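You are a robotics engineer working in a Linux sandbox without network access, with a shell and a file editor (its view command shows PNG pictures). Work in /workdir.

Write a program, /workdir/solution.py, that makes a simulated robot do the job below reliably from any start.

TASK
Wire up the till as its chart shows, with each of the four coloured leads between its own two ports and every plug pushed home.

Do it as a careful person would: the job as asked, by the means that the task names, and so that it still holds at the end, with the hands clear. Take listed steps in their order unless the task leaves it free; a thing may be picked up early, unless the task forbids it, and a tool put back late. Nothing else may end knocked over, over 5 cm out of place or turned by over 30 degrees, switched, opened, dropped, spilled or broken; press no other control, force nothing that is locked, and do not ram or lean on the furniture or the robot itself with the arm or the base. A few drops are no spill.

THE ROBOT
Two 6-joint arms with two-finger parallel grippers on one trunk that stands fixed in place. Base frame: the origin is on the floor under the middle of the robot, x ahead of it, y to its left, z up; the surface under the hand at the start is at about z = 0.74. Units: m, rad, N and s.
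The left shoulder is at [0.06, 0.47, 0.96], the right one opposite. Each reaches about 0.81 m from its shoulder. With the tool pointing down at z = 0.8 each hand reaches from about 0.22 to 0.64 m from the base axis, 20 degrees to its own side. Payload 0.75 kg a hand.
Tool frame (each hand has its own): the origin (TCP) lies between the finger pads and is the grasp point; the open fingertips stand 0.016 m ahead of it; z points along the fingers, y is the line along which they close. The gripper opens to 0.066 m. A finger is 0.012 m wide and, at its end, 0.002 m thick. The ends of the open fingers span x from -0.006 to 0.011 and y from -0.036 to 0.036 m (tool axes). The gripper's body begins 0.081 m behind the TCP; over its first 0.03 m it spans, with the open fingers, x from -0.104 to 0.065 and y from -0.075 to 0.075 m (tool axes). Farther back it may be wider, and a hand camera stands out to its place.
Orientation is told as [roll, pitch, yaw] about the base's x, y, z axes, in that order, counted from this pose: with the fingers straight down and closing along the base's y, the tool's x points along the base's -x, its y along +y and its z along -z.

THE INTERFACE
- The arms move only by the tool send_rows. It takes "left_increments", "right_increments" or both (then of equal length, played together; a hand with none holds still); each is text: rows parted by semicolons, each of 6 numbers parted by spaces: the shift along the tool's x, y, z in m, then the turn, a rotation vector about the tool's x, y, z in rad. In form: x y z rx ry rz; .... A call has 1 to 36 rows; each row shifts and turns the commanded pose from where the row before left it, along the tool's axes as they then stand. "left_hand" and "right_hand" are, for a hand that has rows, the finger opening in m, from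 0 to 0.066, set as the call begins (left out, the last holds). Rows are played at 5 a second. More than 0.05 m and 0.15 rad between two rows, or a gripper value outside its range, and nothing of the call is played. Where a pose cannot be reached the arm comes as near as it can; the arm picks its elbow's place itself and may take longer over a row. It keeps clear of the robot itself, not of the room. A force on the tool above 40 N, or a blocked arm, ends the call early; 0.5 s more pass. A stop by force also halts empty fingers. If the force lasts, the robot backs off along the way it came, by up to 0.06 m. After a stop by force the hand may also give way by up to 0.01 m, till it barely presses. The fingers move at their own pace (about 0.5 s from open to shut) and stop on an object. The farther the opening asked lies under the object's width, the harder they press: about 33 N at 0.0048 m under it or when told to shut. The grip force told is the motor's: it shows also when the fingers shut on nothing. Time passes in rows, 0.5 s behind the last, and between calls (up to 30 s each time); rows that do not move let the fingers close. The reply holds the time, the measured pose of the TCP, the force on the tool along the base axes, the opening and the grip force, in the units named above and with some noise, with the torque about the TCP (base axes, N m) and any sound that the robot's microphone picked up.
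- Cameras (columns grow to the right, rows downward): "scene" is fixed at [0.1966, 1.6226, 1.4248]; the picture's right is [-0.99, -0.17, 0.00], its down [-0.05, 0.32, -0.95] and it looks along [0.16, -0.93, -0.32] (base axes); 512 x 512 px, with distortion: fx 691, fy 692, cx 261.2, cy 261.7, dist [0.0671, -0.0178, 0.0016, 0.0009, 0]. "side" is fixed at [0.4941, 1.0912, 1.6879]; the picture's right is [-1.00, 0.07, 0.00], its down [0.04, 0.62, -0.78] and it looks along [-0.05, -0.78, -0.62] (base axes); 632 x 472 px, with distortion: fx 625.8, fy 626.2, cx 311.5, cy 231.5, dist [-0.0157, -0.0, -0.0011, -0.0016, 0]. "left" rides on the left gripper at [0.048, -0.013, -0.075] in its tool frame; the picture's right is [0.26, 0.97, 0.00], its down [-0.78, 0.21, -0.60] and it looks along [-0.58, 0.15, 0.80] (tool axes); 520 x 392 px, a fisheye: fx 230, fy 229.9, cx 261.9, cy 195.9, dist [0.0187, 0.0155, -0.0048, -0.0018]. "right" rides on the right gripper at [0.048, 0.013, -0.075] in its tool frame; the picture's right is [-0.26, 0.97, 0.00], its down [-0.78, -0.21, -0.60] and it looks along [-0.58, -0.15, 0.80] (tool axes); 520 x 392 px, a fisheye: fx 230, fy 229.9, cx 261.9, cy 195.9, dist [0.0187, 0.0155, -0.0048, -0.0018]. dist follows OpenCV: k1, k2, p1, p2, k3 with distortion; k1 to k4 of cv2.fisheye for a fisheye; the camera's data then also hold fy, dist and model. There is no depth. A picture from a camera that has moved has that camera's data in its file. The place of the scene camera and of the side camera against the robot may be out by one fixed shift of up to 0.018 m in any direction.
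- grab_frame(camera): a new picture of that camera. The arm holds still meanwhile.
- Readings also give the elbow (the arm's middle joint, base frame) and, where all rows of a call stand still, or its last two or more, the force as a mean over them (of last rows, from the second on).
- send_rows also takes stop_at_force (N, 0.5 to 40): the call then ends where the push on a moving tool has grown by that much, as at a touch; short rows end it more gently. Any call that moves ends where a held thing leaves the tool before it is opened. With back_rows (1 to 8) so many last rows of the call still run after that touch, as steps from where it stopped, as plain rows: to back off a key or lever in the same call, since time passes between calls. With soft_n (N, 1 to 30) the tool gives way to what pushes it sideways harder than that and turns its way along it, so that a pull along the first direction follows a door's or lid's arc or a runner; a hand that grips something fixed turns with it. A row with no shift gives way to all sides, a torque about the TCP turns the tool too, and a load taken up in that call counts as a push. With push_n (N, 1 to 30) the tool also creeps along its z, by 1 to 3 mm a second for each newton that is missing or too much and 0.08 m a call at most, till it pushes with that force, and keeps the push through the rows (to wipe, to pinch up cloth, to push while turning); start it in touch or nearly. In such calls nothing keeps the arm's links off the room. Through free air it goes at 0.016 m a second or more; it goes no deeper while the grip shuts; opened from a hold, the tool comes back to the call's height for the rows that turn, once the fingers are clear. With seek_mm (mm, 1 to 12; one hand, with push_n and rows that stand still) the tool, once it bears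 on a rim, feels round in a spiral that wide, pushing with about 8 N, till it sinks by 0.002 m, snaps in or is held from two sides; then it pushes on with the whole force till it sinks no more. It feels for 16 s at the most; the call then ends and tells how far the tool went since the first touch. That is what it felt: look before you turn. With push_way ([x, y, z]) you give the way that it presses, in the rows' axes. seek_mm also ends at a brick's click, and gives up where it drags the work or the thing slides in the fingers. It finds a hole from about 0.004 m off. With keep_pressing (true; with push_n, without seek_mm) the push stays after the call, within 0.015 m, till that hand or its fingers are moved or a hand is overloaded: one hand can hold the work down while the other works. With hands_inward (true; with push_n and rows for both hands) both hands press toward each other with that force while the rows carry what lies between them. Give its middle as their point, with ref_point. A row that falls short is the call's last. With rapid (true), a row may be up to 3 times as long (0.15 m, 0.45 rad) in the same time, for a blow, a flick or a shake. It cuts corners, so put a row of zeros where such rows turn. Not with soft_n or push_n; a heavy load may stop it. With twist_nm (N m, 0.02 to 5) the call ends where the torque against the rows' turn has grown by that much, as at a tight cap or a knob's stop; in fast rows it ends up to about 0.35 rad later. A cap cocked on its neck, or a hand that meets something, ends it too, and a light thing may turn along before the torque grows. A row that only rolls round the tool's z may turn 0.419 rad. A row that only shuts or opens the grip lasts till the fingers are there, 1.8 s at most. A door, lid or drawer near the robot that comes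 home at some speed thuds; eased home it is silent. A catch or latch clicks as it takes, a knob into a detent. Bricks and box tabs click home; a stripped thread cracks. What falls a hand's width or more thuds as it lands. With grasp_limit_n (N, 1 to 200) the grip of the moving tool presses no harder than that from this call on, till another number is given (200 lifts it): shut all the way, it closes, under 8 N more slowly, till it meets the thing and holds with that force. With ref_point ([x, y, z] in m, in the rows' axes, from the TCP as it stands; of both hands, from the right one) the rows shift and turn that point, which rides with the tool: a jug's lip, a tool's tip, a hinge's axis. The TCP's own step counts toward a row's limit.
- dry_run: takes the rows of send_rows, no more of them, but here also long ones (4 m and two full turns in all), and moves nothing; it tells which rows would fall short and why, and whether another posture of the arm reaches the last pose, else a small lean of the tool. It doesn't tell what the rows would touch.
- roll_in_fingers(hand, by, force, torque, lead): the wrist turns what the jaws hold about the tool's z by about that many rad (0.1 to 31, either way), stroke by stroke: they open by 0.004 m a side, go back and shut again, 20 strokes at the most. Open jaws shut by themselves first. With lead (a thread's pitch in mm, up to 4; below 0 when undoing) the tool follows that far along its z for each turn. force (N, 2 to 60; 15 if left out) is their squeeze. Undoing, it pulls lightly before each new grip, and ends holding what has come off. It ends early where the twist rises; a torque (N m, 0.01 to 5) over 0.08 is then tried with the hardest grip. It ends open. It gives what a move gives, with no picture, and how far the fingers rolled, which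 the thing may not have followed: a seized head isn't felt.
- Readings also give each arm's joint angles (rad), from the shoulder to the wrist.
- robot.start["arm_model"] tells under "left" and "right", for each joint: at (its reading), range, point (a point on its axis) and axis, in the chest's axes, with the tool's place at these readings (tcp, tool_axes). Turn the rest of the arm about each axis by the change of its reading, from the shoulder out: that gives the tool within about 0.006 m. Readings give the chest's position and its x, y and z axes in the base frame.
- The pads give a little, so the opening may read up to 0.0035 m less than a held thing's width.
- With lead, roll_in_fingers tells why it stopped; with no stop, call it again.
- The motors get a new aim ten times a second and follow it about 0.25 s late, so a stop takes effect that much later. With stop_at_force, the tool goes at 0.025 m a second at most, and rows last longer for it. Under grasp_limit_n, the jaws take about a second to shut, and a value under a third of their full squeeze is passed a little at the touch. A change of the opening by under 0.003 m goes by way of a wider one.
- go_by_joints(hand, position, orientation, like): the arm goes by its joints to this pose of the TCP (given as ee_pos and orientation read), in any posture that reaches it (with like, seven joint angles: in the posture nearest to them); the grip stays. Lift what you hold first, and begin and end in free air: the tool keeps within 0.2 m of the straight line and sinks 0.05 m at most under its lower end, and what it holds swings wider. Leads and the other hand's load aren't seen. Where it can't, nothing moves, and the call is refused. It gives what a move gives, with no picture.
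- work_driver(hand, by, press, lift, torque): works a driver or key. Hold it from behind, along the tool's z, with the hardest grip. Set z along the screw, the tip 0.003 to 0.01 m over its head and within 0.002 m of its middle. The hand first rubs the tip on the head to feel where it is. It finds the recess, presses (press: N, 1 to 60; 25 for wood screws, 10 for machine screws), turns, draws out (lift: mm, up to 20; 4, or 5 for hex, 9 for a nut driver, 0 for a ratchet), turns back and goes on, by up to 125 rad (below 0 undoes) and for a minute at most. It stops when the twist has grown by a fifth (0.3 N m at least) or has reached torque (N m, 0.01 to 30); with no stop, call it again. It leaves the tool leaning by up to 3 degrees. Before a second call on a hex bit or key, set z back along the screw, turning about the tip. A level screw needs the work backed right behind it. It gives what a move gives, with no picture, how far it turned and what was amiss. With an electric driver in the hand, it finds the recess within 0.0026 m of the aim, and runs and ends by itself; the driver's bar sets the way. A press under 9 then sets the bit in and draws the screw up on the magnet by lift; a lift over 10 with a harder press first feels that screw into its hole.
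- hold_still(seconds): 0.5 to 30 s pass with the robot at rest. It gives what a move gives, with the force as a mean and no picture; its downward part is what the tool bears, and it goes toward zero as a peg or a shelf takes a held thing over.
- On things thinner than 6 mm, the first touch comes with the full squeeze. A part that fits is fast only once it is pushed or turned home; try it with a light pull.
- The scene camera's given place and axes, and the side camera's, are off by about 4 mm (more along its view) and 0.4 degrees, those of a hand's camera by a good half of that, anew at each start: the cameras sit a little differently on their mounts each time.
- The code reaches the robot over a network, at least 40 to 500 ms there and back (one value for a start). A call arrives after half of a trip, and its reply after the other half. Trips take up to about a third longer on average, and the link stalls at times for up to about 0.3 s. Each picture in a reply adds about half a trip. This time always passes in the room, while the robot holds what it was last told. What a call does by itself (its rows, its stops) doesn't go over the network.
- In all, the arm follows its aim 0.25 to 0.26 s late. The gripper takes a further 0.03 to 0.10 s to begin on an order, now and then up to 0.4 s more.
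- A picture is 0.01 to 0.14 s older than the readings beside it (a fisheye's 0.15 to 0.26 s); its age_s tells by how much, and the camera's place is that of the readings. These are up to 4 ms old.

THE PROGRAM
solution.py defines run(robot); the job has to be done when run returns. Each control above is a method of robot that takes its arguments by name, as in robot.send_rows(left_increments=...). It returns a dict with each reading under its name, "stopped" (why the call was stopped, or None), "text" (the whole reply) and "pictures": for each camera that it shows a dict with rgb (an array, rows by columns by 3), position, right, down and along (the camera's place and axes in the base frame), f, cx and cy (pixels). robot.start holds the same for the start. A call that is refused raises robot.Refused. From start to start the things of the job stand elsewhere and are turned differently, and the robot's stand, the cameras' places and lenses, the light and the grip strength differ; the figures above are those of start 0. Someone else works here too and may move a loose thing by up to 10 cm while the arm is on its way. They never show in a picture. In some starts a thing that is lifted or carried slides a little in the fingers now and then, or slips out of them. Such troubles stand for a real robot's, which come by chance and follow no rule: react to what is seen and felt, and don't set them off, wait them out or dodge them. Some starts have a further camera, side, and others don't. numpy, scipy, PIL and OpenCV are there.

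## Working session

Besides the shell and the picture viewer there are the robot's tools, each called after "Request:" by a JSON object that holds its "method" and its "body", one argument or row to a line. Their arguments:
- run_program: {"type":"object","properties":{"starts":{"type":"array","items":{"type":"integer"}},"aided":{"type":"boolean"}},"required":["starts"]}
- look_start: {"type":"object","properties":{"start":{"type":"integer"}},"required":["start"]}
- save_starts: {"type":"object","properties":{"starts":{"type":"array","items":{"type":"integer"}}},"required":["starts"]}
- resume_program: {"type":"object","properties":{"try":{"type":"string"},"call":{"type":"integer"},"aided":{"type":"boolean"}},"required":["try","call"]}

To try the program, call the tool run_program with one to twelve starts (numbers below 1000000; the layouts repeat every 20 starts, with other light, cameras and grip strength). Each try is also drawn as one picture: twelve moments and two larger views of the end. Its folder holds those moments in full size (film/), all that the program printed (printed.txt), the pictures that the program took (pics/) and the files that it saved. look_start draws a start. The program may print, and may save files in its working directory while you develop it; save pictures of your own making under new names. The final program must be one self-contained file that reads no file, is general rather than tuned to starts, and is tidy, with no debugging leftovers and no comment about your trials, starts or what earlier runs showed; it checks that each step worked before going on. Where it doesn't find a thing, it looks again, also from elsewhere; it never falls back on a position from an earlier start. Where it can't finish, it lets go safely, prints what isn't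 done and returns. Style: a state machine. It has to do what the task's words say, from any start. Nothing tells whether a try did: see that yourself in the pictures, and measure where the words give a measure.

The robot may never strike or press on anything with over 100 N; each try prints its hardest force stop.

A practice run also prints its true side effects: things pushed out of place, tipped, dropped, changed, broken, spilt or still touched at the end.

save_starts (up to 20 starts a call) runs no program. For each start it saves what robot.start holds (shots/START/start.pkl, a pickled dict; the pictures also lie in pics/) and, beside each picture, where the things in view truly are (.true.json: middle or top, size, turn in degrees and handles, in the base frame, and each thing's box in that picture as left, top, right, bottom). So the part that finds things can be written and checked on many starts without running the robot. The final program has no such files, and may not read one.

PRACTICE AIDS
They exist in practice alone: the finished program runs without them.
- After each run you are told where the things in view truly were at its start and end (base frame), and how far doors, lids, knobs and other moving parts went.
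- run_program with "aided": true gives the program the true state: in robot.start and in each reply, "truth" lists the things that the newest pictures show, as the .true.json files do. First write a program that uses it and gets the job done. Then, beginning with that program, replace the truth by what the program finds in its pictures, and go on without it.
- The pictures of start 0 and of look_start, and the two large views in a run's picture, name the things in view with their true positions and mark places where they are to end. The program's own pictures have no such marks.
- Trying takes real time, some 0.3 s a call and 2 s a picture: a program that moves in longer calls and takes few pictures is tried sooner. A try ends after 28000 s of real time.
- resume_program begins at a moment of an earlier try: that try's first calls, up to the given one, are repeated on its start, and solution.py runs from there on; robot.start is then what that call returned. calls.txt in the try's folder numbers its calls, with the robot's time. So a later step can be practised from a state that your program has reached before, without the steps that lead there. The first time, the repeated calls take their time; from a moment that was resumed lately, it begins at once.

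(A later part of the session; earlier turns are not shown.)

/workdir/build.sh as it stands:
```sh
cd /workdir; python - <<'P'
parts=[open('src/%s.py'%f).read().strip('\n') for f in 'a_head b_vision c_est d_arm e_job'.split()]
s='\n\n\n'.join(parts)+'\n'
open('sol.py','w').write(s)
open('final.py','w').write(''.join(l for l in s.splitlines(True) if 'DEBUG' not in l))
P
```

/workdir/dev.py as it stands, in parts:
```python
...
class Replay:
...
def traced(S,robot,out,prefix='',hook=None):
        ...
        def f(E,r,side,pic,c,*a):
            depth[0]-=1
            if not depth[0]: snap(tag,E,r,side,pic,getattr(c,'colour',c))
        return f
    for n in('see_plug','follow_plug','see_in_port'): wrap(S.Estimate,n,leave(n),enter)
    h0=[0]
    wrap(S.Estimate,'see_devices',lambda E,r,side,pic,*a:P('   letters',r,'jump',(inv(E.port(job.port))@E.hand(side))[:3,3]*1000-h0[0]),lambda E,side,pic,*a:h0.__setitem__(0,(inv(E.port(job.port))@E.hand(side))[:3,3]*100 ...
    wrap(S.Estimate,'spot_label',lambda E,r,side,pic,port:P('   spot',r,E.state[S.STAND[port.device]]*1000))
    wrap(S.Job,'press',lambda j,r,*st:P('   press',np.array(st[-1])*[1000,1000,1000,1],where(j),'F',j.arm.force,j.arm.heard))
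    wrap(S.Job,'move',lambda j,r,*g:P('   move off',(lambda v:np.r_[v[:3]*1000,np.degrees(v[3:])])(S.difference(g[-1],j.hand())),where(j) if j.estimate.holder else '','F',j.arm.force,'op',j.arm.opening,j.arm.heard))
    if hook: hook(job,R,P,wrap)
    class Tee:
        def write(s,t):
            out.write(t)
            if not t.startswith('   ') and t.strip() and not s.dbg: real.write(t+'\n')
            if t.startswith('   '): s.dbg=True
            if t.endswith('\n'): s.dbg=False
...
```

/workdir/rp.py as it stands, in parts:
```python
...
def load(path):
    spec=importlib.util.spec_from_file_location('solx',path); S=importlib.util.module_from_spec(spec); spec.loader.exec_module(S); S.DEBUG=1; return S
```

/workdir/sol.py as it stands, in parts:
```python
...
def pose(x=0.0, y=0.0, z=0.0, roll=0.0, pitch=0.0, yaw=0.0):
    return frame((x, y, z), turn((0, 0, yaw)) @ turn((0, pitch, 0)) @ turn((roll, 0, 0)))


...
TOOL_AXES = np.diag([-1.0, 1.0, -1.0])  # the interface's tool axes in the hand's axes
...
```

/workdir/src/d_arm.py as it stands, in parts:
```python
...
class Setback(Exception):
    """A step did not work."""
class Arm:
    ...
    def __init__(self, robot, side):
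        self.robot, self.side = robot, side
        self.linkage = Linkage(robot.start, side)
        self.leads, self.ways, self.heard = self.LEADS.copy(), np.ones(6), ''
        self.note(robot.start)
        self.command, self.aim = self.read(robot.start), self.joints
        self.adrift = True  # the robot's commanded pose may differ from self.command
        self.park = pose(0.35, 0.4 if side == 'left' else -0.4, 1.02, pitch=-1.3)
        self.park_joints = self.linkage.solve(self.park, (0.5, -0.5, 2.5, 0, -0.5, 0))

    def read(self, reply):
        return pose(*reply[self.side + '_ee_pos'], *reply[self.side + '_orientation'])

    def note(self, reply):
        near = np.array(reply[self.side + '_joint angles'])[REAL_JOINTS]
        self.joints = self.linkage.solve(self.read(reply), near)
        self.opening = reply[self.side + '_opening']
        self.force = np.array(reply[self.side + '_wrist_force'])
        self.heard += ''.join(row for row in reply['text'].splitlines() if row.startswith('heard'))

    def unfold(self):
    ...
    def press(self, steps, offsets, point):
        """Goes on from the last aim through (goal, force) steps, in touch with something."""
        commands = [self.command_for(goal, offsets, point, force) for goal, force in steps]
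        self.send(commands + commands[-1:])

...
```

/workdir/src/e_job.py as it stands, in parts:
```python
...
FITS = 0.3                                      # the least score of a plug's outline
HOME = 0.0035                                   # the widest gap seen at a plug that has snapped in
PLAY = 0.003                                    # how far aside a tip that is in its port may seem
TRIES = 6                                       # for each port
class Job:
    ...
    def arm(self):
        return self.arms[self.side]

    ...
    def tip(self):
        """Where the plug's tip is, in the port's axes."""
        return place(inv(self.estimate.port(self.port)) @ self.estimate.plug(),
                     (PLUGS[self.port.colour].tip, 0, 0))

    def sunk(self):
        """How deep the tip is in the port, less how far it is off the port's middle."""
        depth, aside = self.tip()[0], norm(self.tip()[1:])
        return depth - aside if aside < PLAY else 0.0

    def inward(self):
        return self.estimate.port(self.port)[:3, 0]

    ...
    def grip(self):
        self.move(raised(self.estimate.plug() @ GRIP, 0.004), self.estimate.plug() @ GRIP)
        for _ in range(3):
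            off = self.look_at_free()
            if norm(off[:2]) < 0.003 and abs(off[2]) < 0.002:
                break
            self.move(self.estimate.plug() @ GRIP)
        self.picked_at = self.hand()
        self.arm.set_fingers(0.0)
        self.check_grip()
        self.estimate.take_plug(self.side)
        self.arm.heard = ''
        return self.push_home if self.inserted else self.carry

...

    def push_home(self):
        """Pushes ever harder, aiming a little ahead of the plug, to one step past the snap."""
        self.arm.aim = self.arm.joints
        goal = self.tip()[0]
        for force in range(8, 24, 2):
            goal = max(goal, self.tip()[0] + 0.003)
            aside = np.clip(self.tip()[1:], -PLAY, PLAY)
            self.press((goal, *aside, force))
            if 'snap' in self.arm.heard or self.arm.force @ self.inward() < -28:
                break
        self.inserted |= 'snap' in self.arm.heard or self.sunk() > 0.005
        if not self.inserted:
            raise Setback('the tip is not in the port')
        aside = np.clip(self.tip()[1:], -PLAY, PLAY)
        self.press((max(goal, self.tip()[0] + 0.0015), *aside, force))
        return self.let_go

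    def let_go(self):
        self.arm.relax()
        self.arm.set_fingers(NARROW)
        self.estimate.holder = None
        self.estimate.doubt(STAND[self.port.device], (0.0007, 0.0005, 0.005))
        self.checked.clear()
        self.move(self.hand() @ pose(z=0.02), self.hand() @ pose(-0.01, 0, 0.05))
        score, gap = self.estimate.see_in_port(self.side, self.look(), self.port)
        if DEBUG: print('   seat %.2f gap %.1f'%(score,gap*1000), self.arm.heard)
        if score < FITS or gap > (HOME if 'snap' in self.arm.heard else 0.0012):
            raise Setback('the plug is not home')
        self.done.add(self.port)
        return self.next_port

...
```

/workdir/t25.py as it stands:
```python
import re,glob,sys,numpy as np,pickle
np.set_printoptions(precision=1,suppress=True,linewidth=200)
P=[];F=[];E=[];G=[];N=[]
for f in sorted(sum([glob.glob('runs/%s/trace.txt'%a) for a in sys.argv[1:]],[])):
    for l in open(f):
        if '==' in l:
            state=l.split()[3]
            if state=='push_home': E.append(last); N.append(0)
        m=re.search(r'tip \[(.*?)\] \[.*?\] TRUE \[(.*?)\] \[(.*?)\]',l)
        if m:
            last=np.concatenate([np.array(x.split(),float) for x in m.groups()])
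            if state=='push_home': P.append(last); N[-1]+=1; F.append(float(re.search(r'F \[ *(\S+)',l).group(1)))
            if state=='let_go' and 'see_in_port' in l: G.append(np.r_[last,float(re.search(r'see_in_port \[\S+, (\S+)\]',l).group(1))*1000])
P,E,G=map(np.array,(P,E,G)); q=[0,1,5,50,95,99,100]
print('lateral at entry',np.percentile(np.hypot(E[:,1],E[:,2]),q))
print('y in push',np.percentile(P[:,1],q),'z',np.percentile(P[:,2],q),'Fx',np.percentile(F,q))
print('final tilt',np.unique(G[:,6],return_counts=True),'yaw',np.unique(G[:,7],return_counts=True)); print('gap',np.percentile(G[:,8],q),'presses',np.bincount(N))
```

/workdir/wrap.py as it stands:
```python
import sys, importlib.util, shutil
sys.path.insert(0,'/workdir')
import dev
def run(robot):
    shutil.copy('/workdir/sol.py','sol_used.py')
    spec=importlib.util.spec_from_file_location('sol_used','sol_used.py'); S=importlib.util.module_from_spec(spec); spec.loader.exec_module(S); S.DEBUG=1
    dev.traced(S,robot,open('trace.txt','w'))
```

Request:
{"method": "resume_program", "body": {
  "try": "018_start1331",
  "call": 203,
  "aided": true
}}

```text
start 1331: the program ran to its end; ended at 297 s after 1 calls; force stops 0; side effects: none; picture: runs/021_start1331/film.png
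truly, at the start (base frame, m): red lead middle [0.368, 0.33, 0.752]; red plug middle [0.457, 0.392, 0.756], turned -90.0 degrees; red plug middle [0.457, 0.268, 0.756], turned -90.0 degrees; grey lead middle [0.368, 0.15, 0.752]; grey plug middle [0.456, 0.212, 0.756], turned -90.0 degrees; grey plug middle [0.456, 0.088, 0.756], turned -90.0 degrees; blue lead middle [0.358, -0.08, 0.752]; blue plug middle [0.456, 0.03, 0.756], turned -90.0 degrees; blue plug middle [0.456, -0.19, 0.756], turned -90.0 degrees; yellow lead middle [0.358, -0.355, 0.752]; yellow plug middle [0.458, -0.245, 0.756], turned -90.0 degrees; yellow plug middle [0.458, -0.465, 0.756], turned -90.0 degrees; till kit board middle [0.484, -0.035, 0.759], turned -90.0 degrees; till computer middle [0.587, -0.05, 0.798], turned -90.0 degrees; customer display middle [0.587, -0.27, 0.842], turned -90.0 degrees; receipt printer middle [0.587, 0.19, 0.819], turned -90.0 degrees
truly, at the end (base frame, m): red lead middle [0.429, 0.283, 0.779]; red plug middle [0.517, 0.34, 0.792], turned -90.0 degrees; red plug middle [0.518, 0.226, 0.791], turned -90.0 degrees; grey lead middle [0.43, 0.095, 0.776]; grey plug middle [0.518, 0.155, 0.791], turned -90.0 degrees; grey plug middle [0.518, 0.035, 0.791], turned -90.0 degrees; blue lead middle [0.421, -0.16, 0.766]; blue plug middle [0.516, -0.05, 0.791], turned -90.0 degrees; blue plug middle [0.518, -0.27, 0.791], turned -90.0 degrees; yellow lead middle [0.429, -0.271, 0.773]; yellow plug middle [0.519, -0.135, 0.791], turned -89.0 degrees; yellow plug middle [0.52, -0.405, 0.791], turned -90.0 degrees; till kit board middle [0.485, -0.035, 0.759], turned -90.0 degrees; till computer middle [0.588, -0.05, 0.798], turned -90.0 degrees; customer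 display middle [0.588, -0.27, 0.842], turned -90.0 degrees; receipt printer middle [0.588, 0.19, 0.819], turned -90.0 degrees
grey plug [0.518, 0.155, 0.791] -90.0 91
grey plug [0.518, 0.035, 0.791] -90.0 90
blue plug [0.516, -0.05, 0.791] -90.0 91
blue plug [0.518, -0.27, 0.791] -90.0 90
till computer [0.588, -0.05, 0.798] -90.0 0
```

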